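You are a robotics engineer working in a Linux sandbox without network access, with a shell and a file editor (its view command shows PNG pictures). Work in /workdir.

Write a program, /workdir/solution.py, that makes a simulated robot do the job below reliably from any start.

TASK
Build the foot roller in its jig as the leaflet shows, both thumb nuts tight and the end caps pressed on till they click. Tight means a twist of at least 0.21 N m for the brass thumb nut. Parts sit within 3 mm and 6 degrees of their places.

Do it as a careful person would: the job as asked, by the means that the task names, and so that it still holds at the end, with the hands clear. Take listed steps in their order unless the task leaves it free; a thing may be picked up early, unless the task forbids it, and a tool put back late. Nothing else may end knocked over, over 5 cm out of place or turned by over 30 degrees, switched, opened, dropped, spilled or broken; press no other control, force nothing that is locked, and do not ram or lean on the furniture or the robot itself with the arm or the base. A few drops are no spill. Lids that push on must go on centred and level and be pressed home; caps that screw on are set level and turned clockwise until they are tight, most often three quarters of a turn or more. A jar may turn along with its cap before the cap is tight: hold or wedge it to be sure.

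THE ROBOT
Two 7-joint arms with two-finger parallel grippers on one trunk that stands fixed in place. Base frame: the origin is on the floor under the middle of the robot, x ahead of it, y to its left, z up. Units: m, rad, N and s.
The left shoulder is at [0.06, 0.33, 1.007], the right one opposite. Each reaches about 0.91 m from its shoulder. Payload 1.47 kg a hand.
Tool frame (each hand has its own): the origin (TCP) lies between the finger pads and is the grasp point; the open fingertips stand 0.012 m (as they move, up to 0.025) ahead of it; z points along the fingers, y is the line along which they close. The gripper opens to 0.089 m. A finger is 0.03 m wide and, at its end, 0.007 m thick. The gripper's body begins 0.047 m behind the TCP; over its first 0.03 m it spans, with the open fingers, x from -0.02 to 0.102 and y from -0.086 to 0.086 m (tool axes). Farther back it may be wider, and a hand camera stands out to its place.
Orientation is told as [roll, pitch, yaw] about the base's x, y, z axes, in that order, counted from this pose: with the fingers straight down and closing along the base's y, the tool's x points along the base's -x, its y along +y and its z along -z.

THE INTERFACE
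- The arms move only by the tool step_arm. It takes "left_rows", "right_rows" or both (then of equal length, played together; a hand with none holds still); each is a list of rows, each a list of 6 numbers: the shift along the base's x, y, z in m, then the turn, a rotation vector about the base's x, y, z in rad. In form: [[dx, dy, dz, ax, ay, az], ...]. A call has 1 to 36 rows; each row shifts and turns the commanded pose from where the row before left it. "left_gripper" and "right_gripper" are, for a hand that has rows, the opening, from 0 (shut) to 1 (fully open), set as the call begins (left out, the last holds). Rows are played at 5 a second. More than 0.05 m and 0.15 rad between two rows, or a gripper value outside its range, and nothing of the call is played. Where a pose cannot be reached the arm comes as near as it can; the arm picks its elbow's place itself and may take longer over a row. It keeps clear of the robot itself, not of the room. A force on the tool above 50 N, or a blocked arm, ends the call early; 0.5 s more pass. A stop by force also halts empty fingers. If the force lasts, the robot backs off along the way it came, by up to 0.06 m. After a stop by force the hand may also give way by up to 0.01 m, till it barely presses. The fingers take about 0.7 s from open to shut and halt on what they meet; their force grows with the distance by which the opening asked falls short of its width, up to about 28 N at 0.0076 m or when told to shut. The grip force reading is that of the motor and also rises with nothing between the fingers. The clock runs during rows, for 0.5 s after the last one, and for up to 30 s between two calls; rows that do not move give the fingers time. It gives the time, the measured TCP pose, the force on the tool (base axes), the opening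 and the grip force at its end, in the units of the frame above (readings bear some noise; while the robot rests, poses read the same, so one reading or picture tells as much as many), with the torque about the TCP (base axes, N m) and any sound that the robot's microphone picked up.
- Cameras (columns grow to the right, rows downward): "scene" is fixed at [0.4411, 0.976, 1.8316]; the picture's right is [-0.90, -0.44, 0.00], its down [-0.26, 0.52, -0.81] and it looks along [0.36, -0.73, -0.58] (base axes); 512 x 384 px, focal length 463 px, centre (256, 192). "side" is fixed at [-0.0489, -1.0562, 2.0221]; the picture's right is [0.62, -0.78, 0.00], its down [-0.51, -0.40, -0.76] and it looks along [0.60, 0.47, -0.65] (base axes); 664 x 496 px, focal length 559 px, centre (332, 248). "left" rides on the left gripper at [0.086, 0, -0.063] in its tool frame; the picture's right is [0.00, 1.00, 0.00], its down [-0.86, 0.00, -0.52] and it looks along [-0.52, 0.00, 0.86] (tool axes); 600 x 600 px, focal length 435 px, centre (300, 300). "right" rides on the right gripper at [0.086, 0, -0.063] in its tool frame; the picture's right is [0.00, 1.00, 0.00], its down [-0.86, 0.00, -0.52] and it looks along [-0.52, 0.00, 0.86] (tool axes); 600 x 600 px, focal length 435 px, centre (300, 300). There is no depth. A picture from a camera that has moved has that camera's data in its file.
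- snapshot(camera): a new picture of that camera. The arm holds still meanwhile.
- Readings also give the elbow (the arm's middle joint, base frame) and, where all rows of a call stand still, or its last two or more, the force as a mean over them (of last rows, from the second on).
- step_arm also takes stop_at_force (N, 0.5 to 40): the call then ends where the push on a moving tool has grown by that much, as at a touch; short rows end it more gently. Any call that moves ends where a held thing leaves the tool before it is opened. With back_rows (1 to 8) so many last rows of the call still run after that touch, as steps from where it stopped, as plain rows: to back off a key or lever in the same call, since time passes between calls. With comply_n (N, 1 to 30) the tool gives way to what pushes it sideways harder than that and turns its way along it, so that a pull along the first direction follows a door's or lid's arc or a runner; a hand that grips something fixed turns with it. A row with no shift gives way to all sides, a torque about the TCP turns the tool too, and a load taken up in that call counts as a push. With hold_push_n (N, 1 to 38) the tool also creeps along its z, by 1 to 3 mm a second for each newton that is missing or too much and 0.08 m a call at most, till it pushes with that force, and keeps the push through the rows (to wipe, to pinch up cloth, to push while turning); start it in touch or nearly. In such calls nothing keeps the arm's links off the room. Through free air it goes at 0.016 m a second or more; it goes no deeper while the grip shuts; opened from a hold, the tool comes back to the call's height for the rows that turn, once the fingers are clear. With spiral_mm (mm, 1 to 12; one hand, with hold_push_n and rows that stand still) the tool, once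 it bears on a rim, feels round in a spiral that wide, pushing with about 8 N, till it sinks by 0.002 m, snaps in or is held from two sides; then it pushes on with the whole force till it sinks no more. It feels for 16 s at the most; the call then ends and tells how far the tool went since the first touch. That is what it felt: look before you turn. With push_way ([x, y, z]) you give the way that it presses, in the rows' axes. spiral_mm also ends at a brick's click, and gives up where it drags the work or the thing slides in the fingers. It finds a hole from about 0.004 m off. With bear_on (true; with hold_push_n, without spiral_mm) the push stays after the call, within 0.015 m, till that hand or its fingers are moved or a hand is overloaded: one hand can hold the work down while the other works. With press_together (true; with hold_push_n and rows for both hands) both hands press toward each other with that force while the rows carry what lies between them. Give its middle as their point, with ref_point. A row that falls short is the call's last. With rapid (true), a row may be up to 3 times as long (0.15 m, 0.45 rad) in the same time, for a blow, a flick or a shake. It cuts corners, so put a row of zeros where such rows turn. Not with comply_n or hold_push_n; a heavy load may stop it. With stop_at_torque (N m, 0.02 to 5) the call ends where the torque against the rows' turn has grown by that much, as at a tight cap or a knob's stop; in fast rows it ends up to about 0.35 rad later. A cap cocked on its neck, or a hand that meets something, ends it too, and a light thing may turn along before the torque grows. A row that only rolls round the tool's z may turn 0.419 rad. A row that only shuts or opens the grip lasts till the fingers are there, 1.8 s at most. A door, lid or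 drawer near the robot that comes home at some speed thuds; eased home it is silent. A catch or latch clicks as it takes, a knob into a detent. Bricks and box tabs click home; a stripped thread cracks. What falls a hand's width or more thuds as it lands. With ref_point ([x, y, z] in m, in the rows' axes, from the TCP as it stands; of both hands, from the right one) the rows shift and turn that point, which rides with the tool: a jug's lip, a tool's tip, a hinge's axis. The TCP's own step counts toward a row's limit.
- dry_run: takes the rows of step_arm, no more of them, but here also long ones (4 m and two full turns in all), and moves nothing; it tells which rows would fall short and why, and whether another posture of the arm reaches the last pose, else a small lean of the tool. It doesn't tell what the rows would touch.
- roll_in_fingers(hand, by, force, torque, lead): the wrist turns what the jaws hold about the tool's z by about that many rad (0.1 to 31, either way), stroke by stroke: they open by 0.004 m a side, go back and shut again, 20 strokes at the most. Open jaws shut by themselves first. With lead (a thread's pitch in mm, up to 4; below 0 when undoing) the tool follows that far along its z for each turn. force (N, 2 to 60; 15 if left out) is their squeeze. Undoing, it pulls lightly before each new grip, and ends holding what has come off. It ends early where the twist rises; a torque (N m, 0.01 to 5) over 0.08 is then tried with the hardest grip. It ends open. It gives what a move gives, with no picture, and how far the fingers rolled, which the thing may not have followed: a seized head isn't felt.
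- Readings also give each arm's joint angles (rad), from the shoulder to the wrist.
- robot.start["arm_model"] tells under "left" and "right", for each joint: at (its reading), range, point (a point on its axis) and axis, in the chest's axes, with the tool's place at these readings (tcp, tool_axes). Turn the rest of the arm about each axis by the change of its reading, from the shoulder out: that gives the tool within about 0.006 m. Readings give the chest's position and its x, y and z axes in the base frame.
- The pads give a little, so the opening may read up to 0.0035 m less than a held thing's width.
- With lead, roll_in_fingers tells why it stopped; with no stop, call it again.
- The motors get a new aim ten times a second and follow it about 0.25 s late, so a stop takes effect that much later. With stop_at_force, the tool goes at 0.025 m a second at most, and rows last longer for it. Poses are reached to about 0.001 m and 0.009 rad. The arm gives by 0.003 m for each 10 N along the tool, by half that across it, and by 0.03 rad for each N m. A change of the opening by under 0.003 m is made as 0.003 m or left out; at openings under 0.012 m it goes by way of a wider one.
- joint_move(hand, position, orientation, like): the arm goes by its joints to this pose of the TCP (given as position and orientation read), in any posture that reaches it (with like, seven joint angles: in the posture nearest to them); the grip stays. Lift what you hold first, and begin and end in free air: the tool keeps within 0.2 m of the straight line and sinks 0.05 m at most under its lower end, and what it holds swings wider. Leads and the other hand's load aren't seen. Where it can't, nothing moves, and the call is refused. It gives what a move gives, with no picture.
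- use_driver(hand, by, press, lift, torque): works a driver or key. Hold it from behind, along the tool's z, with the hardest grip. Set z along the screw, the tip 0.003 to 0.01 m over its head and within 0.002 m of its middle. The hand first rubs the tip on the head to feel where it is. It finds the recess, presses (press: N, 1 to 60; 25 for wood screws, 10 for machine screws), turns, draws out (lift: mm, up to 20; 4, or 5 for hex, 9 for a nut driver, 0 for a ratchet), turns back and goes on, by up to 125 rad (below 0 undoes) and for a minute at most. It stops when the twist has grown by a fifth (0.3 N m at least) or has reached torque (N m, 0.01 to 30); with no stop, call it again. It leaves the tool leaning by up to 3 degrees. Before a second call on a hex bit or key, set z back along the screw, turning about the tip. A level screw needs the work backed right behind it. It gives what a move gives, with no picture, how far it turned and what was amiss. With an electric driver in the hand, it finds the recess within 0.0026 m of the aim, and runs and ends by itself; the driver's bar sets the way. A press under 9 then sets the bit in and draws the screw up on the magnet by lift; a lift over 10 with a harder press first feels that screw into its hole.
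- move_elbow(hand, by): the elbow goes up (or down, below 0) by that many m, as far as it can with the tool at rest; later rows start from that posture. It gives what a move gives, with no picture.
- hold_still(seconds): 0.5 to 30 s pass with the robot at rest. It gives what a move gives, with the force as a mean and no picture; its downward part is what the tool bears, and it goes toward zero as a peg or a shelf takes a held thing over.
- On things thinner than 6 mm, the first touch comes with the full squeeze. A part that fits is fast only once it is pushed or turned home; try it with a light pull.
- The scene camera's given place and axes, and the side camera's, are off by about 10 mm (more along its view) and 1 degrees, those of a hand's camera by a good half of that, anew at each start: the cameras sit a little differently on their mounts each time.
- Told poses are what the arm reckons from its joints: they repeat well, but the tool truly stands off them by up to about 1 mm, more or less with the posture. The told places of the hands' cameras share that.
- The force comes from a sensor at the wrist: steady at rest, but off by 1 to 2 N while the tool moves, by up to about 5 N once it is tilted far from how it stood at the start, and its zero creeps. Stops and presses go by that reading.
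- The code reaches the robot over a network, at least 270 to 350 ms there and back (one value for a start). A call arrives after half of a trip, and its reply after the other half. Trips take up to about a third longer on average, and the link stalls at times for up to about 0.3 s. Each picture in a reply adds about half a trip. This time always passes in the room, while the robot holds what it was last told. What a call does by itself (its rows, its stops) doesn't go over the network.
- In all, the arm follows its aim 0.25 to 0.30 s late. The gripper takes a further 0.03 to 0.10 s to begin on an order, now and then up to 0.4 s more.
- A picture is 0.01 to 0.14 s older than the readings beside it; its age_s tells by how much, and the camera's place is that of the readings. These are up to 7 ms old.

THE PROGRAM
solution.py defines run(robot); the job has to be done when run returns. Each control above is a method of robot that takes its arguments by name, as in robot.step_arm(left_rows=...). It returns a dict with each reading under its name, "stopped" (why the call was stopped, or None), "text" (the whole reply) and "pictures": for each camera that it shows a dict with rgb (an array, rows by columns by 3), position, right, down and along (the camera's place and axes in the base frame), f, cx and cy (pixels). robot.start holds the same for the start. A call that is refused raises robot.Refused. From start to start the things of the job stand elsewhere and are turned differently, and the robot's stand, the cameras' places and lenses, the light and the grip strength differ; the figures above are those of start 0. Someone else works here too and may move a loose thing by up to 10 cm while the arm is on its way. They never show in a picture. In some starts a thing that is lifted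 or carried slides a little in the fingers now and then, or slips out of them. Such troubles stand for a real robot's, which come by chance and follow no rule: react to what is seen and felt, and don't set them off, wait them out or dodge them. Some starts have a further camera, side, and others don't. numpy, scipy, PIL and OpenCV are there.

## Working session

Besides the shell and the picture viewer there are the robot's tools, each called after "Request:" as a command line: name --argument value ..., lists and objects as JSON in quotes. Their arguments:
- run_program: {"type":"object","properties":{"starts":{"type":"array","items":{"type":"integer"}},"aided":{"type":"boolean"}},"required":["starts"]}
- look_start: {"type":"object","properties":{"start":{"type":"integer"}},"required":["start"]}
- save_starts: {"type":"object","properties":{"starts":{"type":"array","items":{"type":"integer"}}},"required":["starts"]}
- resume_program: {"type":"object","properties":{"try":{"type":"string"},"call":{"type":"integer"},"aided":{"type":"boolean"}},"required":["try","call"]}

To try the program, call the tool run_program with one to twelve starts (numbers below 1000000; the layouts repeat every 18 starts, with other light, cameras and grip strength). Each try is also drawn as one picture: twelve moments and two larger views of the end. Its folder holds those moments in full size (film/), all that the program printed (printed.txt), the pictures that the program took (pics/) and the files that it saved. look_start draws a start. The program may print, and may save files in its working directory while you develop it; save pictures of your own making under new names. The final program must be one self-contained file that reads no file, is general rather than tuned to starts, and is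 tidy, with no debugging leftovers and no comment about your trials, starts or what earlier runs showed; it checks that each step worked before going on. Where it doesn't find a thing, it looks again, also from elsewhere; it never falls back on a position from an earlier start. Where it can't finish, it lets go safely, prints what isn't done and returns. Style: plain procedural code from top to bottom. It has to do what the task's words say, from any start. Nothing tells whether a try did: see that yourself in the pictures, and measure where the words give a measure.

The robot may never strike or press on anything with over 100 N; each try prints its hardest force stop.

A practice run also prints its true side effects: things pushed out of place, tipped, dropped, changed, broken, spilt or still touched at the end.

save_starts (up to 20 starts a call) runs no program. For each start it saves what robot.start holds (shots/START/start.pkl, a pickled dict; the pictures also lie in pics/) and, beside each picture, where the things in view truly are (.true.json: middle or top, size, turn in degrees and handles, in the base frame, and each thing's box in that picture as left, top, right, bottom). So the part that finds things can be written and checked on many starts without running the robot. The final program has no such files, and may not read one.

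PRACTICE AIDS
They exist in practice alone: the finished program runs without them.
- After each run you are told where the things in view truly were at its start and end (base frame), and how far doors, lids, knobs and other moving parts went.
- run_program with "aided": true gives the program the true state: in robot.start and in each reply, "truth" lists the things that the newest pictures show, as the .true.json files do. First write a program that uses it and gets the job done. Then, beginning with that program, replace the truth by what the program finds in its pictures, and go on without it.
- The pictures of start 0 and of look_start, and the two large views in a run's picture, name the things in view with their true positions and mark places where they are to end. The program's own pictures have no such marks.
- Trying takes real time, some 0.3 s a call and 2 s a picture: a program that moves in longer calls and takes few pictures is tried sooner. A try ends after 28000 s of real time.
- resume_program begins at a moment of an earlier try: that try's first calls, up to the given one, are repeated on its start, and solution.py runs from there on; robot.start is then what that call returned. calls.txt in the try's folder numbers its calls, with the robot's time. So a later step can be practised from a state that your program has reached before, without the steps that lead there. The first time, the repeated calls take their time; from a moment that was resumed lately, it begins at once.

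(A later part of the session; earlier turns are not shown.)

```bash
cd /workdir && cat src/h_job.py
```

```text
# ---------------------------------------------------------------- looking round

def survey_pictures(hand, shift):
    set_opening(hand, FULL_OPENING)
    pictures = []
    for y in SURVEY_Y[hand]:
        travel(hand, pose(np.add([0.57, y, 1.08], shift), lean(0, CAMERA_PITCH)))
        pictures.append(take_picture(hand))
    return pictures


def first_survey():
    """Calibrates both hand cameras, finds the jig and its rods, and maps what lies on the table."""
    views = []
    for shift in SURVEY_SHIFTS:
        qualities = []
        for hand in SURVEY_Y:
            pictures = survey_pictures(hand, shift)
            mount, table, quality = calibrate(pictures)
            if quality > state[hand]["quality"]:
                state[hand].update(mount=mount, lookup=material_lookup(table), quality=quality)
            views += [(hand, picture) for picture in pictures]
            qualities.append(state[hand]["quality"])
        jigs = [jig for hand, picture in views if (jig := find_jig(make_view(hand, picture, FULL_OPENING))) is not None]
        if jigs and min(qualities) > 0.5 and find_rods(jigs[-1]):
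            break
    else:
        raise RuntimeError("the jig was not found")
    fill(state["plate"], jig_solids()[0], 1)
    views = [make_view(hand, picture, FULL_OPENING) for hand, picture in views]
    for view in views:
        extend_maps(view)
    for view in views:
        update_loose_parts(view)


def find_rods(rough_jig):
    """Measures the bare frame from close by. Returns whether its rods were seen."""
    hand = "right"
    for back in (0.09, 0.12):
        travel(hand, pose(rough_jig[:3, 3] + [-back, 0, VIEW_Z], lean(0, CAMERA_PITCH)))
        if measure_rods(look(hand), range(4), rough_jig, 0.022):
            state["bare jig"] = state["jig"]
            return True
    return False


def search(kind, wanted):
    """Looks over the table from more places till that many loose parts of a kind are known."""
    for shift in SURVEY_SHIFTS:
        for hand in SURVEY_Y:
            if len(loose_parts(kind)) < wanted:
                for picture in survey_pictures(hand, shift):
                    update_loose_parts(make_view(hand, picture, FULL_OPENING))
    return len(loose_parts(kind)) >= wanted


def search_plate(kind, wanted):
    """Looks straight down on the front of the jig's plate. Returns the rough pose of a missing cap on it, or None."""
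    hand = "right"
    set_opening(hand, FULL_OPENING)
    travel(hand, pose(state["jig"][:3, 3] + [-0.11, 0, VIEW_Z], lean(0, CAMERA_PITCH)))
    view = look(hand)
    update_loose_parts(view)
    return find_cap_on_plate(view) if kind == "cap" and len(loose_parts(kind)) < wanted else None


def loose_parts(kind, near=np.eye(4)):
    """The poses of the loose parts of a kind, the nearest to a place first."""
    return sorted((frame for other, frame in state["loose"] if other == kind),
                  key=lambda frame: np.linalg.norm(frame[:2, 3] - near[:2, 3]))


def forget(frame):
    state["loose"] = [entry for entry in state["loose"] if entry[1] is not frame]


def level_spread(kind, frame):
    """How a part that rests on something may differ from a guess."""
    return np.array([0.003, 0.003, 1e-5, 1e-5, 1e-5, 0.03 if kind == "bar" else 1e-5 + 0.1 * np.hypot(*frame[:2, 2])])


def fit_roller(kind, rough, views):
    """The pose of a roller that may stand, lean or lie, and how well it fits two views."""
    place = np.r_[rough[:2, 3], TRAY_Z + SIZE[kind][1] - 0.003]
    postures = [np.eye(3)] + [turn(UP * k * np.pi / 6) @ turn([0, np.pi / 2, 0]) for k in range(6)]
    fits = [measure(kind, pose(place, axes), views, np.repeat([0.004, 0.15], 3)) for axes in postures]
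    frame, score = max(fits, key=lambda fit: fit[1] + 0.06 * abs(fit[0][2, 2]))
    axis = frame[:3, 2]
    if 0.14 < abs(axis[2]) < np.cos(0.14):
        return frame, score
    flat_axis = unit(axis * (UP if abs(axis[2]) > 0.5 else 1 - UP))
    flat = resting(kind, frame[:3, 3], Rotation.align_vectors([flat_axis], [axis])[0].as_matrix() @ frame[:3, :3])
    if frame[2, 3] > flat[2, 3] + 0.0065:  # It rests on something else.
        flat = at_height(flat, frame[2, 3])
    return measure(kind, flat, views, level_spread(kind, flat), reach=0.004)[0], score


def fit_resting(kind, rough, views, axes):
    """The pose of a part that rests with about these axes, as the mean over two views, and how well it fits."""
    guess = resting(kind, rough[:3, 3], axes)
    (one, other), scores = zip(*(measure(kind, guess, [view], level_spread(kind, guess)) for view in views))
    total = sum(scores)
    for frame, view in zip((one, other), views):
        total += 0 if kind == "bar" else bore_evidence(kind, frame, view)
        total += sheen_evidence(frame, view) if kind == "cap" else 0
    return pose((one[:3, 3] + other[:3, 3]) / 2, turn(rotation_between(one, other) / 2) @ one[:3, :3]), total / 2


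def fit_loose_part(kind, rough, views):
    """The pose of a loose part, and how well it fits two views."""
    if kind in ROLLERS:
        return fit_roller(kind, rough, views)
    if kind == "bar":
        postures = [turn(UP * angle) @ rough[:3, :3] for angle in (0, np.pi)]
    else:
        postures = [np.eye(3), UPSIDE_DOWN[:3, :3]]
        postures += [turn(UP * k * np.pi / 6) @ turn([0, tilt, 0]) for tilt in LYING_TILTS[kind] for k in range(12)]
    fits = [fit_resting(kind, rough, views, axes) for axes in postures]
    return max(fits, key=lambda fit: fit[1] + 0.04 * fit[0][2, 2] ** 3)


def examine(kind, rough, goal, back, swerve):
    """Looks at a loose part from two sides, at a small one from closer by. Returns its pose, or None."""
    plan = plan_move(kind, rough, goal)
    hand = plan[0] if plan else "left" if rough[1, 3] > 0 else "right"
    heading = bearing(hand, rough[:3, 3]) + swerve
    z, aside = (CLOSE_VIEW_Z, 0.06) if kind in LYING_TILTS else (VIEW_Z, 0.1)
    views = []
    for side in (1, -1):
        place = np.r_[rough[:2, 3], z] + turn(UP * heading) @ [-back, side * aside, 0]
        viewpoint = pose(np.maximum(place, [0.4, -1, 0]), lean(heading, CAMERA_PITCH))
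        room = headroom(hand_points("cap", 0.07), viewpoint[None], height_maps()[1])[0]
        travel(hand, shifted(viewpoint, UP * max(0.02 - room, 0)))
        views.append(look(hand))
        update_loose_parts(views[-1])
    nearby = [frame for frame in loose_parts(kind, rough) if np.linalg.norm(frame[:2, 3] - rough[:2, 3]) < 0.04]
    spotted = (nearby + [rough])[0]
    forget(spotted)
    frame, score = fit_loose_part(kind, spotted, views)
    if score < (0.4 if nearby else 0.7):
        return None
    state["loose"].append((kind, frame))
    return frame


def is_in_place(hand, kind, rod, z):
    """Looks from the front whether the near half of a part's top shows at its seat."""
    radius, half_height = SIZE[kind]
    middle = seat(kind, rod, z)[:3, 3]
    top = middle + np.vstack([ring(share * radius, rise * half_height)[11:26]
                              for share, rise in ((0.6, 1), (0.75, 1), (0.9, 0.7))])
    for back in (0.17, 0.21):
        travel(hand, pose(np.r_[middle[:2], VIEW_Z] - [back, 0, 0], lean(0, 0.8)))
        view = look(hand)
        if sample(made_of(view["material"], *MADE_OF[kind]).astype(float), pixels_of(view, top)).mean() > 0.6:
            return True
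    return False


# ---------------------------------------------------------------- picking and placing

def close_on(hand, stations, opening, kind=None):
    """Feels its way down through some poses and shuts the fingers at the last.

    Returns whether they hold something there, and if a kind is given, something of that width.
    """
    if glide(hand, at_height(stations[0], aim(hand)[2, 3] - 0.002)):
        follow(hand, lines(aim(hand), stations, 0.004), stop_at_force=5)
    if is_at(hand, stations[-1], 0.003 if kind else 0.008):
        set_opening(hand, 0)
        if holds(hand) and (kind is None or spans(hand, kind)):
            return True
        set_opening(hand, opening)
    state[hand]["failed"].append(stations[-1])
    return False


def pick_up(hand, kind, frame, held):
    """Grips a loose part and notes its pose in the tool frame. Returns False with an empty hand."""
    opening = 2 * SIZE[kind][0] + PICK_SPARE
    target = best_pose(hand, kind, frame, held, height_maps(frame), PICK_SPARE)
    set_opening(hand, opening)
    if not travel(hand, shifted(target, 0.05 * UP)):
        return False
    seen, score = measure(kind, frame, [look(hand)], level_spread(kind, frame))
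    if score < 0.4 or np.linalg.norm(seen[:3, 3] - frame[:3, 3]) > 0.006:
        return False
    if not close_on(hand, [seen @ np.linalg.inv(frame) @ target], opening, kind):
        return False
    gripped = at_height(tool(hand) @ held, seen[2, 3])
    if abs(seen[2, 2]) > 0.85:  # A lying part shows end on, which tells little.
        gripped, _ = measure(kind, gripped, [look(hand)], level_spread(kind, seen), reach=0.006)
    forget(frame)
    state["held"] = np.linalg.inv(tool(hand)) @ gripped
    return True


def let_go(hand):
    """Lowers what the hand holds till it touches, and opens the fingers."""
    lower(hand, TABLE_Z, 0.002, 3)
    set_opening(hand, read(hand, "width") + PLACE_SPARE)


def lay_down(hand, kind, *preferred):
    """Sets the held part down gently, at a preferred place or another free one."""
    heights = height_maps()
    places = [*preferred, *resting_places(kind, heights)]
    for frame in places + [shifted(frame, 0.012 * UP) for frame in places]:
        target = best_pose(hand, kind, frame, state["held"], heights, PLACE_SPARE)
        if target is not None and carry(hand, kind, shifted(target, 0.02 * UP), [target]):
            let_go(hand)
            state["loose"].append((kind, tool(hand) @ state["held"]))
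        if not holds(hand):
            return
    raise RuntimeError(f"there is no place to lay the {NAMES[kind]} down")


def move_into_open(kind, frame):
    """Tries to pinch a part that gives no proper grip where it lies, and to lay it on the free table."""
    plan = plan_plate_pinch(kind, frame) or plan_pinch(kind, frame, 5) or plan_pinch(kind, frame, 0)
    if plan is None:
        return
    hand, target, spare = plan
    opening, drawn_back = 2 * SIZE[kind][0] + spare, shifted(target, -0.025 * target[:3, 2])
    set_opening(hand, opening)
    if travel(hand, raised(drawn_back, BAR_TOP_Z + 0.03)) and close_on(hand, [drawn_back, target], opening):
        forget(frame)
        state["held"] = np.linalg.inv(tool(hand)) @ resting(kind, frame[:3, 3], np.eye(3))
    if is_at(hand, target, 0.02):
        glide(hand, drawn_back)
    if holds(hand):
        lay_down(hand, kind)


def inspect(hand, kind, target):
    """Measures the rods and the held part from beside the place where it goes. Returns success."""
    ahead = unit(np.cross(UP, target[:3, 1]))
    if kind == "bar":
        beside = raised(target, max(TIP_Z) + 0.05)
        camera = beside @ pose(CAMERA_AT, CAMERA_AXES)
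        centre = camera[:3, 3] + camera[:3, 2] * (max(TIP_Z) - camera[2, 3]) / camera[2, 2]
        beside = shifted(beside, ahead * ((state["jig"][:3, 3] - centre) @ ahead - 0.02) - [0.065, 0, 0])
    else:
        beside = shifted(raised(target, max(TIP_Z) + 0.03), -0.08 * ahead)
    if not carry(hand, kind, beside, [at_height(target, beside[2, 3]), target]):
        return False
    view = look(hand)
    if view["camera"][2, 2] < -0.6:
        measure_rods(view, bare_rods(), state["bare jig"], 0.004)
    expected, axes = tool(hand) @ state["held"], tool(hand)[:3, :3]
    _, score_if_still = measure(kind, expected, [view], np.full(6, 1e-6), axes, 0.0025)
    if score_if_still < 0.7 and kind != "cap":  # Too little of a cap shows to tell how it has slid.
        slid, score = measure(kind, expected, [view], np.array([0.003, 1e-5, 0.003, 1e-5, 0.05, 1e-5]), axes)
        slide = slid[:3, 3] - expected[:3, 3]
        if score > max(score_if_still + 0.15, 0.45) and np.linalg.norm(slide) < SIZE[kind][0] and slide[2] < 0.003:
            state["held"] = np.linalg.inv(tool(hand)) @ slid
            return True
    return score_if_still > 0.35


def bare_rods():
    covered = [rod for kind, rod, _ in state["built"] if kind in ("nut", "cap")]
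    return [rod for rod in range(4) if rod not in covered]


def feel_down(hand, kind, target, offsets):
    """Lowers the held part along its rod, trying again a little aside where it catches.

    A roller that jams well on its rod is let loose for a moment, to straighten itself.
    Returns whether the part went down there, in the fingers or out of them.
    """
    over_tip = shifted(target, UP * (max(TIP_Z) + 0.01 - (RELEASE_Z[kind] - SIZE[kind][1])))
    deepest = target[2, 3] - (0.003 if kind in ROLLERS else 0.008)
    if not (glide(hand, at_height(target, aim(hand)[2, 3]), over_tip) or travel(hand, over_tip)):
        return False
    for offset in offsets:
        if any(offset):
            free = aim(hand)[2, 3] + 0.003
            glide(hand, at_height(aim(hand), free), at_height(shifted(target, offset), free))
        if holds(hand):
            lower(hand, deepest, 0.002 if kind in ROLLERS else 0.0015, 7 if kind == "bar" else 4)
        short = tool(hand)[2, 3] - target[2, 3]
        if not holds(hand) or -0.0065 < short < 0.0025 and is_at(hand, shifted(target, short * UP)):
            return True
    if kind in ROLLERS and short < 0.018:
        for spare in (PLACE_SPARE, -PLACE_SPARE):
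            set_opening(hand, 2 * SIZE[kind][0] + spare)
    glide(hand, at_height(aim(hand), over_tip[2, 3]))
    return not holds(hand)


def put_on(hand, kind, rod, z):
    """Puts the held part on its rod and lets go. Returns whether it did."""
    heights = height_maps()
    target = best_pose(hand, kind, seat(kind, rod, RELEASE_Z[kind]), state["held"], heights, PLACE_SPARE)
    for offsets in (SEARCH_OFFSETS[:7], SEARCH_OFFSETS):
        if target is None or not inspect(hand, kind, target):
            return False
        target = best_pose(hand, kind, seat(kind, rod, RELEASE_Z[kind]), state["held"], heights, PLACE_SPARE, target)
        if target is not None and feel_down(hand, kind, target, offsets):
            break
    else:
        return False
    if kind in ROLLERS and holds(hand):
        deeper = np.array(line(aim(hand), shifted(target, UP * (z - RELEASE_Z[kind])), 0.002))
        free = np.cumprod(np.isfinite(crowding(kind, deeper, heights, PLACE_SPARE))).sum()
        if free > 2:
            lower(hand, deeper[free - 2, 2, 3], 0.004, 4)
    set_opening(hand, 2 * SIZE[kind][0] + PLACE_SPARE)
    return True


def bring(kind, rod, z, attempt):
    """One go at getting a part of a kind onto a rod. Returns the hand that put it there, or None."""
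    goal = seat(kind, rod, RELEASE_Z[kind])
    choices = loose_parts(kind, goal)
    frame = examine(kind, choices[attempt // 3 % len(choices)], goal, *VIEWPOINTS[attempt % 3])
    if frame is None:
        return None
    plan = plan_move(kind, frame, goal)
    if plan is None:
        if attempt % 3 and kind != "bar":
            move_into_open(kind, frame)
        return None
    hand, held, resting_place = plan
    if not pick_up(hand, kind, frame, held):
        return None
    if resting_place is None and put_on(hand, kind, rod, z):
        return hand
    if holds(hand):
        lay_down(hand, kind, frame if resting_place is None else resting_place)
    return None


# ---------------------------------------------------------------- nuts and caps

def working_pose(hand, point, contact, swing):
    """The easiest leaning pose with a point of the hand (tool frame) at a place, free to swing about it."""
    options = [pose(point, lean(bearing(hand, point) + aside, tilt)) @ pose(-np.array(contact))
               for tilt in (0.55, 0.66, 0.8) for aside in (0, 0.2, -0.2)]
    costs = [max(strain(hand, swung(option, point, angle)) for angle in (-swing, swing)) + 20 * (1 + option[2, 2])
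             for option in options]
    if not np.isfinite(min(costs)):
        raise RuntimeError("a rod is out of reach")
    return options[np.argmin(costs)]


def swing_to(hand, middle, axis, angle, **options):
    """Swings the hand about a nut to an angle from the middle of its stroke. Returns whether it was stopped."""
    start = rotation_between(middle, aim(hand))[2]
    angles = np.linspace(start, angle, int(abs(angle - start) / 0.145) + 2)[1:]
    return follow(hand, [swung(middle, axis, between) for between in angles], **options)


def torque_about(hand, axis):
    return (read(hand, "wrist_torque") + np.cross(tool(hand)[:3, 3] - axis, read(hand, "force")))[2]


def resting_torque(hand, axis):
    torques = []
    for _ in range(6):
        follow(hand, [aim(hand)])
        torques.append(torque_about(hand, axis))
    return np.mean(torques)


def final_twist(hand, axis):
    """Turns the nut on in small steps. Returns the greatest torque that it bore.

    The sensor's zero drifts as the hand turns, so it is read with open fingers before and after.
    """
    zero = resting_torque(hand, axis)
    set_opening(hand, 0)
    torques = [zero] * 3
    while len(torques) < 45 and np.mean(torques[-3:]) < zero + WANTED_TORQUE:
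        follow(hand, [swung(aim(hand), axis, -0.025)])
        torques.append(torque_about(hand, axis))
    set_opening(hand, NUT_OPENING)
    zeros = np.linspace(zero, resting_torque(hand, axis), len(torques))
    return np.convolve(torques - zeros, np.full(3, 1 / 3), "valid").max()


def tighten(hand, rod):
    """Turns a nut clockwise, stroke by stroke, till it is tight. Returns False if it is not on its rod."""
    axis = seat("nut", rod, BAR_TOP_Z + 0.0015)[:3, 3]
    middle = working_pose(hand, axis, [-0.0147, 0, fingertip_z(2 * SIZE["nut"][0])], STROKE)
    end = swung(middle, axis, -STROKE)
    if travel(hand, shifted(end, 0.03 * UP)):
        lower(hand, end[2, 3], 0.003, 5)
    if not is_at(hand, end, 0.003):
        return False
    turned, drifts, allowed, resists = 0, [], 0.15, False
    for _ in range(40):
        zero_at_end = read(hand, "wrist_torque")[2]
        swing_to(hand, middle, axis, STROKE)
        if not resists:
            drifts.append(zero_at_end - read(hand, "wrist_torque")[2])
        elif final_twist(hand, axis) > LEAST_TORQUE:
            break
        else:
            allowed = min(allowed + 0.04, 0.27)
            turned += STROKE - rotation_between(middle, tool(hand))[2]
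            swing_to(hand, middle, axis, STROKE)
        set_opening(hand, 0)
        if not spans(hand, "nut"):
            set_opening(hand, NUT_OPENING)
            return False
        drift = float(np.clip(np.mean(drifts), 0, 0.15))
        stopped = swing_to(hand, middle, axis, -STROKE, stop_at_torque=allowed + drift)
        turned += STROKE - rotation_between(middle, tool(hand))[2]
        loaded = torque_about(hand, axis)
        set_opening(hand, NUT_OPENING)
        resists = stopped or loaded - torque_about(hand, axis) > 0.12
    else:
        raise RuntimeError("a thumb nut does not get tight")
    if turned < 25:
        raise RuntimeError("a thumb nut jams before it reaches the bar")
    return True


def press_cap(hand, rod):
    """Presses a cap straight down with the shut fingertips till it clicks. Returns False if it is not on its rod."""
    top = seat("cap", rod, RELEASE_Z["cap"] + SIZE["cap"][1])[:3, 3]
    target = working_pose(hand, top, [-0.0135, 0, fingertip_z(0)], 0)
    go_upright(hand, raised(aim(hand), CLEAR_Z))
    set_opening(hand, 0)
    for _ in range(3):
        if not travel(hand, shifted(target, 0.01 * UP)):
            raise RuntimeError("an end cap is out of reach")
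        unloaded, force = read(hand, "force"), np.zeros(3)
        lower(hand, target[2, 3] - 0.01, 0.0015, 3)
        if abs(tool(hand)[2, 3] - target[2, 3]) > 0.0045:
            return False
        for _ in range(35):
            if state["clicks"] or force[2] > 41:
                break
            follow(hand, [shifted(aim(hand), np.r_[0.0001 * force[:2], -0.0018])])
            force = read(hand, "force") - unloaded
        glide(hand, at_height(aim(hand), target[2, 3]), shifted(target, 0.01 * UP))
        if state["clicks"]:
            return True
    raise RuntimeError("an end cap does not click")


# ---------------------------------------------------------------- the job

def round_up(kind):
    """Finds all the parts of a kind that are not built in yet. Returns success."""
    wanted = KIT[kind] - sum(other == kind for other, _, _ in state["built"])
    for _ in range(6):
        if len(loose_parts(kind)) >= wanted or (frame := search_plate(kind, wanted)) is None:
            break
        move_into_open(kind, frame)
    return search(kind, wanted)


def build_in(kind, rod, z):
    """Gets a part onto its rod, fixes it there if it is a nut or a cap, and makes sure of it."""
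    for hand in SIDE:
        state[hand]["failed"] = []
    for attempt in range(12):
        if not round_up(kind) and not loose_parts(kind):
            raise RuntimeError(f"no loose {NAMES[kind]} is found")
        state["clicks"] = 0
        hand = bring(kind, rod, z, attempt)
        if hand is None:
            continue
        if kind == "nut":
            is_done = tighten(hand, rod)
        elif kind == "cap":
            is_done = press_cap(hand, rod)
        else:
            is_done = is_in_place(hand, kind, rod, z)
        if is_done:
            state["built"].append((kind, rod, z))
            return
        if not round_up(kind):
            raise RuntimeError(f"the {NAMES[kind]} does not sit in its place")
    raise RuntimeError(f"the {NAMES[kind]} cannot be put on")


def build():
    first_survey()
    for level, layer in enumerate(LAYERS):
        for rod, kind in enumerate(layer):
            build_in(kind, rod, BASE_Z + (2 * level + 1) * SIZE[kind][1])
        state["to do"].pop(0)
    for kind, rod in (("bar", 0), ("nut", 0), ("nut", 3), ("cap", 1), ("cap", 2)):
        build_in(kind, rod, RELEASE_Z[kind])
        state["to do"].pop(0)


def run(robot):
    state.clear()
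    state.update({"robot": robot, "reading": dict(robot.start), "clicks": 0, "loose": [], "built": []})
    state.update({name: np.zeros(MAP_SHAPE, np.uint8) for name in ("table", "tray", "plate", "leaflet")})
    for hand in SIDE:
        tcp = apply(np.linalg.inv(told_camera(robot.start["pictures"][hand])), read(hand, "position"))
        state[hand] = {"aim": tool(hand), "tool from camera": pose(tcp, CAMERA_AXES.T), "failed": [], "quality": -1}
    state["to do"] = ["first layer of rollers", "second layer of rollers", "third layer of rollers", "side bar",
                      "left thumb nut", "right thumb nut", "left end cap", "right end cap"]
    try:
        build()
        print("The foot roller is built.")
    except (RuntimeError, robot.Refused) as trouble:
        print(f"Stopped because {trouble}. Not done: {', '.join(state['to do'])}.")
    for hand in SIDE:
        if holds(hand):
            let_go(hand)
    for hand in SIDE:
        park(hand)
```

```bash
cd /workdir && ls; ls runs 2>/dev/null | tail -30; cat tmp/build.sh; cat tmp/ends.py; cat tmp/t65.py
```

```text
pics
runs
shots
solution.py
src
start0
tmp
027_start4
028_start152
028_start153
028_start154
028_start155
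028_start156
028_start157
028_start158
028_start159
028_start160
028_start161
028_start162
028_start163
029_start160
030_start160
031_start164
031_start165
031_start166
031_start167
031_start168
031_start169
031_start170
031_start171
031_start172
031_start173
031_start174
031_start175
032_start169
034_start172
035_start172
#!/bin/bash
cd /workdir; cat src/[a-h]_*.py > solution.py; [ "$1" = dev ] && cat src/z_dev.py >> solution.py; python -m py_compile solution.py && rm -rf __pycache__ && wc -l solution.py
import cv2,glob,sys,numpy as np
I=[]
for r in sorted(glob.glob('/workdir/runs/%s_start*'%sys.argv[1])):
    if sys.argv[2:] and r[-3:] not in sys.argv[2:]: continue
    im=cv2.imread(sorted(glob.glob(r+'/film/*'))[-1]); H,W=im.shape[:2]
    F=cv2.imread(r+'/film.png')[600:,:640].astype(int); m=((F[...,0]>200)&(F[...,2]>200)&(F[...,1]<90)).astype(np.float32)
    y,x=np.unravel_index(cv2.GaussianBlur(m,(0,0),18).argmax(),m.shape); s=min(640/W,400/H); x=(x-(640-W*s)/2)/s; y=(y-(400-H*s)/2)/s; k=2.0*s
    o=cv2.warpAffine(im,np.array([[k,0,125-k*x],[0,k,140-k*y]]),(250,250),flags=cv2.INTER_CUBIC); cv2.putText(o,r[-3:],(4,18),0,.6,(0,0,255),2); I.append(o)
n=4 if len(I)>6 else 3; I+=[I[0]*0]*(-len(I)%n)
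cv2.imwrite('/workdir/tmp/a.png',np.vstack([np.hstack(I[k:k+n]) for k in range(0,len(I),n)]))
from clean import *
run,a,b=sys.argv[1],float(sys.argv[2]),float(sys.argv[3])
P=load_clean(run)
L=[l.split() for l in open(f'/workdir/runs/{run}/calls.txt')]; snaps=[l for l in L if l[3]=='snapshot']
print('; '.join('k%d n%d c%s t%.0f %s(%.3f %.3f %.3f)'%(k,P[k][1]['n'],snaps[k][0],float(snaps[k][1]),P[k][0][0],*tool_of(P,k)[:3,3]) for k in P if a<float(snaps[k][1])<b))
if sys.argv[4:]:
    c,d=map(int,sys.argv[4:6]); print(' '.join('%s:%s%.1f'%(l[0],l[3][:2],float(l[1])-float(p[1])) for p,l in zip(L[c-2:d],L[c-1:d])))
```

```bash
cd /workdir && cat src/z_dev.py; ls runs/034_start172; head -c 3500 runs/034_start172/log.txt; sed -n 518,540p runs/031_start172/calls.txt
```

```text
# ================================================================ dev logging
import time as _time, pickle as _pickle, traceback as _tb
np.set_printoptions(precision=4, suppress=True, linewidth=250)
_LOG = open("log.txt", "w", buffering=1)
_D = {"depth": 0, "truth": None, "npic": 0, "rec": []}
def _f(x):
    if isinstance(x, np.ndarray) and x.shape == (4, 4):
        return "P(%.4f %.4f %.4f|z %.2f %.2f %.2f|x %.2f %.2f %.2f)" % (*x[:3, 3], *x[:3, 2], *x[:3, 0])
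    if isinstance(x, dict): return "{v%s}" % x.get("n", "")
    if isinstance(x, (list, tuple)): return "(" + ",".join(_f(y) for y in x[:4]) + ")"
    if isinstance(x, np.ndarray): return str(x) if x.size < 8 else "arr"
    if isinstance(x, float): return "%.4g" % x
    return str(x)
def _log(*a): print("%6.1f" % state["reading"]["time_s"], "  " * _D["depth"] + " ".join(map(str, a)), file=_LOG)
def _wrap(name, enter=True):
    f = globals()[name]
    def g(*a, **k):
        if enter: _log(">", name, *map(_f, a))
        _D["depth"] += 1; t = _time.process_time()
        try: r = f(*a, **k)
        finally: _D["depth"] -= 1
        _log("<", name, *([] if enter else map(_f, a[:2])), "=", _f(r), *([_f(state["jig"]), "%.4f" % np.arctan2(state["jig"][1, 0], state["jig"][0, 0])] if name == "measure_rods" and "jig" in state else []), *([] if enter else ["cpu %.1f" % (_time.process_time() - t)]))
        return r
    globals()[name] = g
for _n in "first_survey examine is_in_place pick_up lay_down inspect feel_down put_on bring build_in tighten final_twist press_cap move_into_open close_on".split(): _wrap(_n)
for _n in "find_cap_on_plate measure_rods plan_pinch plan_move fit_loose_part fly carry".split(): _wrap(_n, False)
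_cal0 = calibrate
def calibrate(p):
    r = _cal0(p); _log("calibrate", (r[0][:3, 3] - CAMERA_AT) * 1000, r[1], r[2]); return r
_m0 = measure
def measure(kind, guess, views, spread, axes=np.eye(3), reach=0.009):
    r = _m0(kind, guess, views, spread, axes, reach)
    d = (r[0][:3, 3] - guess[:3, 3]) @ axes * 1000
    if len(views) == 1: _log("measure", kind, "v%s" % views[0]["n"], "d", d.round(2), "rot", (rotation_between(guess, r[0]) @ axes).round(3), "score %.2f" % r[1], _f(r[0]))
    _D["rec"].append(("measure", kind, guess, [v["n"] for v in views], spread, axes, reach, r)); return r
_mr0 = measure_rods
def measure_rods(view, rods, j, within):
    r = _mr0(view, rods, j, within); _D["rec"].append(("rods", view["n"], list(rods), within, j, state["jig"], r)); return r
_tp0 = take_picture
def take_picture(hand):
    p = _tp0(hand); p["n"] = _D["npic"]; _D["npic"] += 1
    cv2.imwrite("p%03d.png" % p["n"], p["rgb"])
    _D["rec"].append(("pic", p["n"], hand, dict(p, rgb=None), float(read(hand, "width")), tool(hand), state.get("jig"), list(state["built"]), list(state["loose"]), _D["truth"]))
    if _D["truth"] and 0.01 < read(hand, "width") and read(hand, "gripper_force") > 10:
        t = min(_D["truth"], key=lambda t: np.linalg.norm(t["centre"] - tool(hand)[:3, 3]))
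        _log("TRUE", t["name"], t["centre"], "tilt", t["tilt"], "in tool", apply(np.linalg.inv(tool(hand)), np.array(t["centre"])))
    return p
class _Robot:
    def __init__(s, r): s.r = r
    def __getattr__(s, n):
        f = getattr(s.r, n)
        if n in ("start", "Refused"): return f
        def g(**a):
            try: r = f(**a)
            except Exception as e:
                _log("!! REFUSED", n, e); raise
            if n == "snapshot": _D["truth"] = r.get("truth")
            if n == "dry_run" and "every row" not in r["text"]: _log("!! dry_run", r["text"][:300].replace("\n", " / "))
            _D["call"] = (n, a); _D["ncall"] = _D.get("ncall", 0) + 1
            return r
        return g
_s0 = search
def search(kind, wanted):
    n = len(loose_parts(kind)); r = _s0(kind, wanted)
    if n < wanted: _log("< search", kind, wanted, "=", r, [_f(f)[:22] for f in loose_parts(kind)], "TRUE", [(t["name"][:4], t["centre"], t["tilt"]) for t in _D["truth"] or [] if kind in t["name"]])
    return r
_mv0 = make_view
def make_view(hand, picture, opening):
    return dict(_mv0(hand, picture, opening), n=picture["n"])
_n0 = note
def note(h, reply, target):
    r = _n0(h, reply, target); name, a = _D["call"]; s = state["reading"]
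    KN = ('mean force', 'position', 'orientation', 'force', 'wrist_torque', 'width', 'gripper_force', 'joint angles', 'elbow')
    extra = [l for l in s['text'].split('\n') if not l.startswith(tuple(x + '_' + b + ':' for x in ('left', 'right') for b in KN) + ('chest', 'head pan', 'time_s', 'left joints', 'right joints', 'stopped'))]
    _log(". #%d %s" % (_D["ncall"], h[0]), name[:5], len(a.get(h + "_rows", [])), "g%.4f" % (a[h + "_gripper"] * .089) if h + "_gripper" in a else "", "%.4f %.4f %.4f" % tuple(tool(h)[:3, 3]), "e(%.1f %.1f %.1f)" % tuple(1000 * (tool(h) - target)[:3, 3]), "F", s[h + "_force"], "Tz", s[h + "_wrist_torque"][2], "w", s[h + "_width"], s[h + "_gripper_force"],
         *([np.round(s[h + "_joint angles"], 1)] if name == "joint_move" or len(a.get(h + "_rows", [])) > 14 else []), "STOP " + reply["stopped"].split(";")[0][8:].replace("the force on the tool changed by as much as was asked", "force") if r else "", *["|| " + e for e in extra if e])
    return r
_run0 = run
def run(robot):
    try: _run0(_Robot(robot))
    except Exception: print(_tb.format_exc()[-900:])
    print("t=%.0f pics=%d" % (state["reading"]["time_s"], _D["npic"]))
    _pickle.dump((_D["rec"], {k: v for k, v in state.items() if k in ("left", "right", "table", "tray", "plate", "leaflet")}), open("rec.pkl", "wb"))
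calls.txt
film
film.png
log.txt
pics
printed.txt
rec.pkl
solution.py
1100.5 START stopped in row 13 (right hand): the force on the tool changed by as much as was asked; the commanded pose now lies on the row's line, as far along as the tool got [0.6778, -0.0707, 0.9383] [0.1, 0.1, -0.9] 0.0275 [-0.55, 0.728, 1.084, 1.759, -0.707, 0.559, -0.017]
1100.5    PEEK [('side ', [0.68, 0.001, 0.893], 0), ('brass', [0.68, -0.069, 0.916], 0)]
1103.8 . #4 r step_ 1 g0.0360 0.6781 -0.0709 0.9386 e(0.3 -0.2 0.3) F [-0.2, -0.3, 0.1] Tz 0.0 w 0.0355 0.1 
1103.8    PEEK [('side ', [0.68, 0.001, 0.893], 0), ('brass', [0.68, -0.069, 0.916], 0)]
1103.8 > tighten right 3
1105.9     . #6 r step_ 4  0.6774 -0.0704 0.9936 e(-0.4 0.3 0.3) F [0.0, -0.4, 0.1] Tz 0.01 w 0.0355 0.1 
1105.9        PEEK [('side ', [0.68, 0.001, 0.893], 0), ('brass', [0.68, -0.069, 0.916], 0)]
1109.0     . #8 r joint 0  0.6790 -0.0688 0.9928 e(-0.2 -0.5 -0.5) F [0.0, 0.1, 0.0] Tz -0.03 w 0.0355 0.1 [ 0.8  0.5 -0.3  1.5 -0.4  0.8  1.1] 
1109.0        PEEK [('side ', [0.68, 0.001, 0.893], 0), ('brass', [0.68, -0.069, 0.916], 0)]
1111.0     . #10 r step_ 3  0.6788 -0.0687 0.9606 e(-0.4 -0.4 -0.4) F [-0.1, -0.3, 0.2] Tz 0.01 w 0.0355 0.1 
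1111.0        PEEK [('side ', [0.68, 0.001, 0.893], 0), ('brass', [0.68, -0.069, 0.916], 0)]
1111.0   < fly right P(0.6792 -0.0683 0.9610|z 0.48 -0.20 -0.85|x 0.79 -0.32 0.52) = True cpu 0.0
1114.4   . #12 r step_ 11  0.6789 -0.0683 0.9308 e(-0.3 -0.0 -0.2) F [-0.1, -0.2, 0.1] Tz 0.01 w 0.0355 0.0 
1114.4      PEEK [('side ', [0.68, 0.001, 0.893], 0), ('brass', [0.68, -0.069, 0.916], 0)]
1118.8   . #14 r step_ 11  0.6794 -0.0675 0.9311 e(-0.0 1.4 0.1) F [-0.1, -0.2, -0.2] Tz -0.01 w 0.0355 0.2 
1118.8      PEEK [('side ', [0.68, 0.001, 0.893], 0), ('brass', [0.68, -0.069, 0.916], 0)]
1120.7   . #16 r step_ 1 g0.0000 0.6799 -0.0679 0.9311 e(0.5 1.0 0.1) F [1.3, -0.4, 0.2] Tz -0.01 w 0.0275 26.6 
1120.7      PEEK [('side ', [0.68, 0.001, 0.893], 0), ('brass', [0.68, -0.069, 0.916], 0)]
1124.2   . #18 r step_ 11  0.6800 -0.0689 0.9308 e(0.8 -0.6 -0.2) F [1.9, -1.8, 0.4] Tz 0.03 w 0.0275 26.5 
1124.2      PEEK [('side ', [0.68, 0.001, 0.893], 0), ('brass', [0.679, -0.069, 0.916], 0)]
1126.7   . #20 r step_ 1 g0.0360 0.6794 -0.0680 0.9312 e(0.2 0.3 0.2) F [-0.2, 0.1, -0.1] Tz -0.01 w 0.0355 0.0 
1126.7      PEEK [('side ', [0.68, 0.001, 0.893], 0), ('brass', [0.68, -0.069, 0.916], 0)]
1130.3   . #22 r step_ 11  0.6792 -0.0685 0.9323 e(-0.2 0.4 1.3) F [-0.3, 0.0, 0.5] Tz -0.03 w 0.0355 0.1 
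1130.3      PEEK [('side ', [0.68, 0.001, 0.893], 0), ('brass', [0.68, -0.069, 0.916], 0)]
1132.0   . #24 r step_ 1 g0.0000 0.6792 -0.0692 0.9315 e(-0.2 -0.3 0.5) F [0.1, -0.4, 0.3] Tz -0.01 w 0.0269 27.2 
1132.0      PEEK [('side ', [0.68, 0.001, 0.893], 0), ('brass', [0.68, -0.069, 0.916], 0)]
1135.6   . #26 r step_ 11  0.6793 -0.0684 0.9312 e(0.1 -0.1 0.2) F [-0.8, -0.2, 0.0] Tz -0.04 w 0.0269 26.6 
1135.6      PEEK [('side ', [0.68, 0.001, 0.893], 0), ('brass', [0.68, -0.069, 0.916], 0)]
518 1084.3 s step_arm
519 1087.7 s step_arm
520 1089.3 s step_arm
521 1089.6 s snapshot
522 1090.2 s dry_run
523 1094.5 s step_arm
524 1094.8 s snapshot
525 1097.1 s step_arm
526 1100.5 s step_arm
527 1101.8 s step_arm
528 1103.5 s step_arm
529 1106.4 s joint_move
530 1107.8 s step_arm
531 1110.9 s step_arm
532 1114.0 s step_arm
533 1115.4 s step_arm
534 1116.9 s step_arm
535 1118.3 s step_arm
536 1120.0 s step_arm
537 1123.3 s joint_move
538 1123.6 s snapshot
539 1125.0 s step_arm
540 1128.2 s joint_move
```

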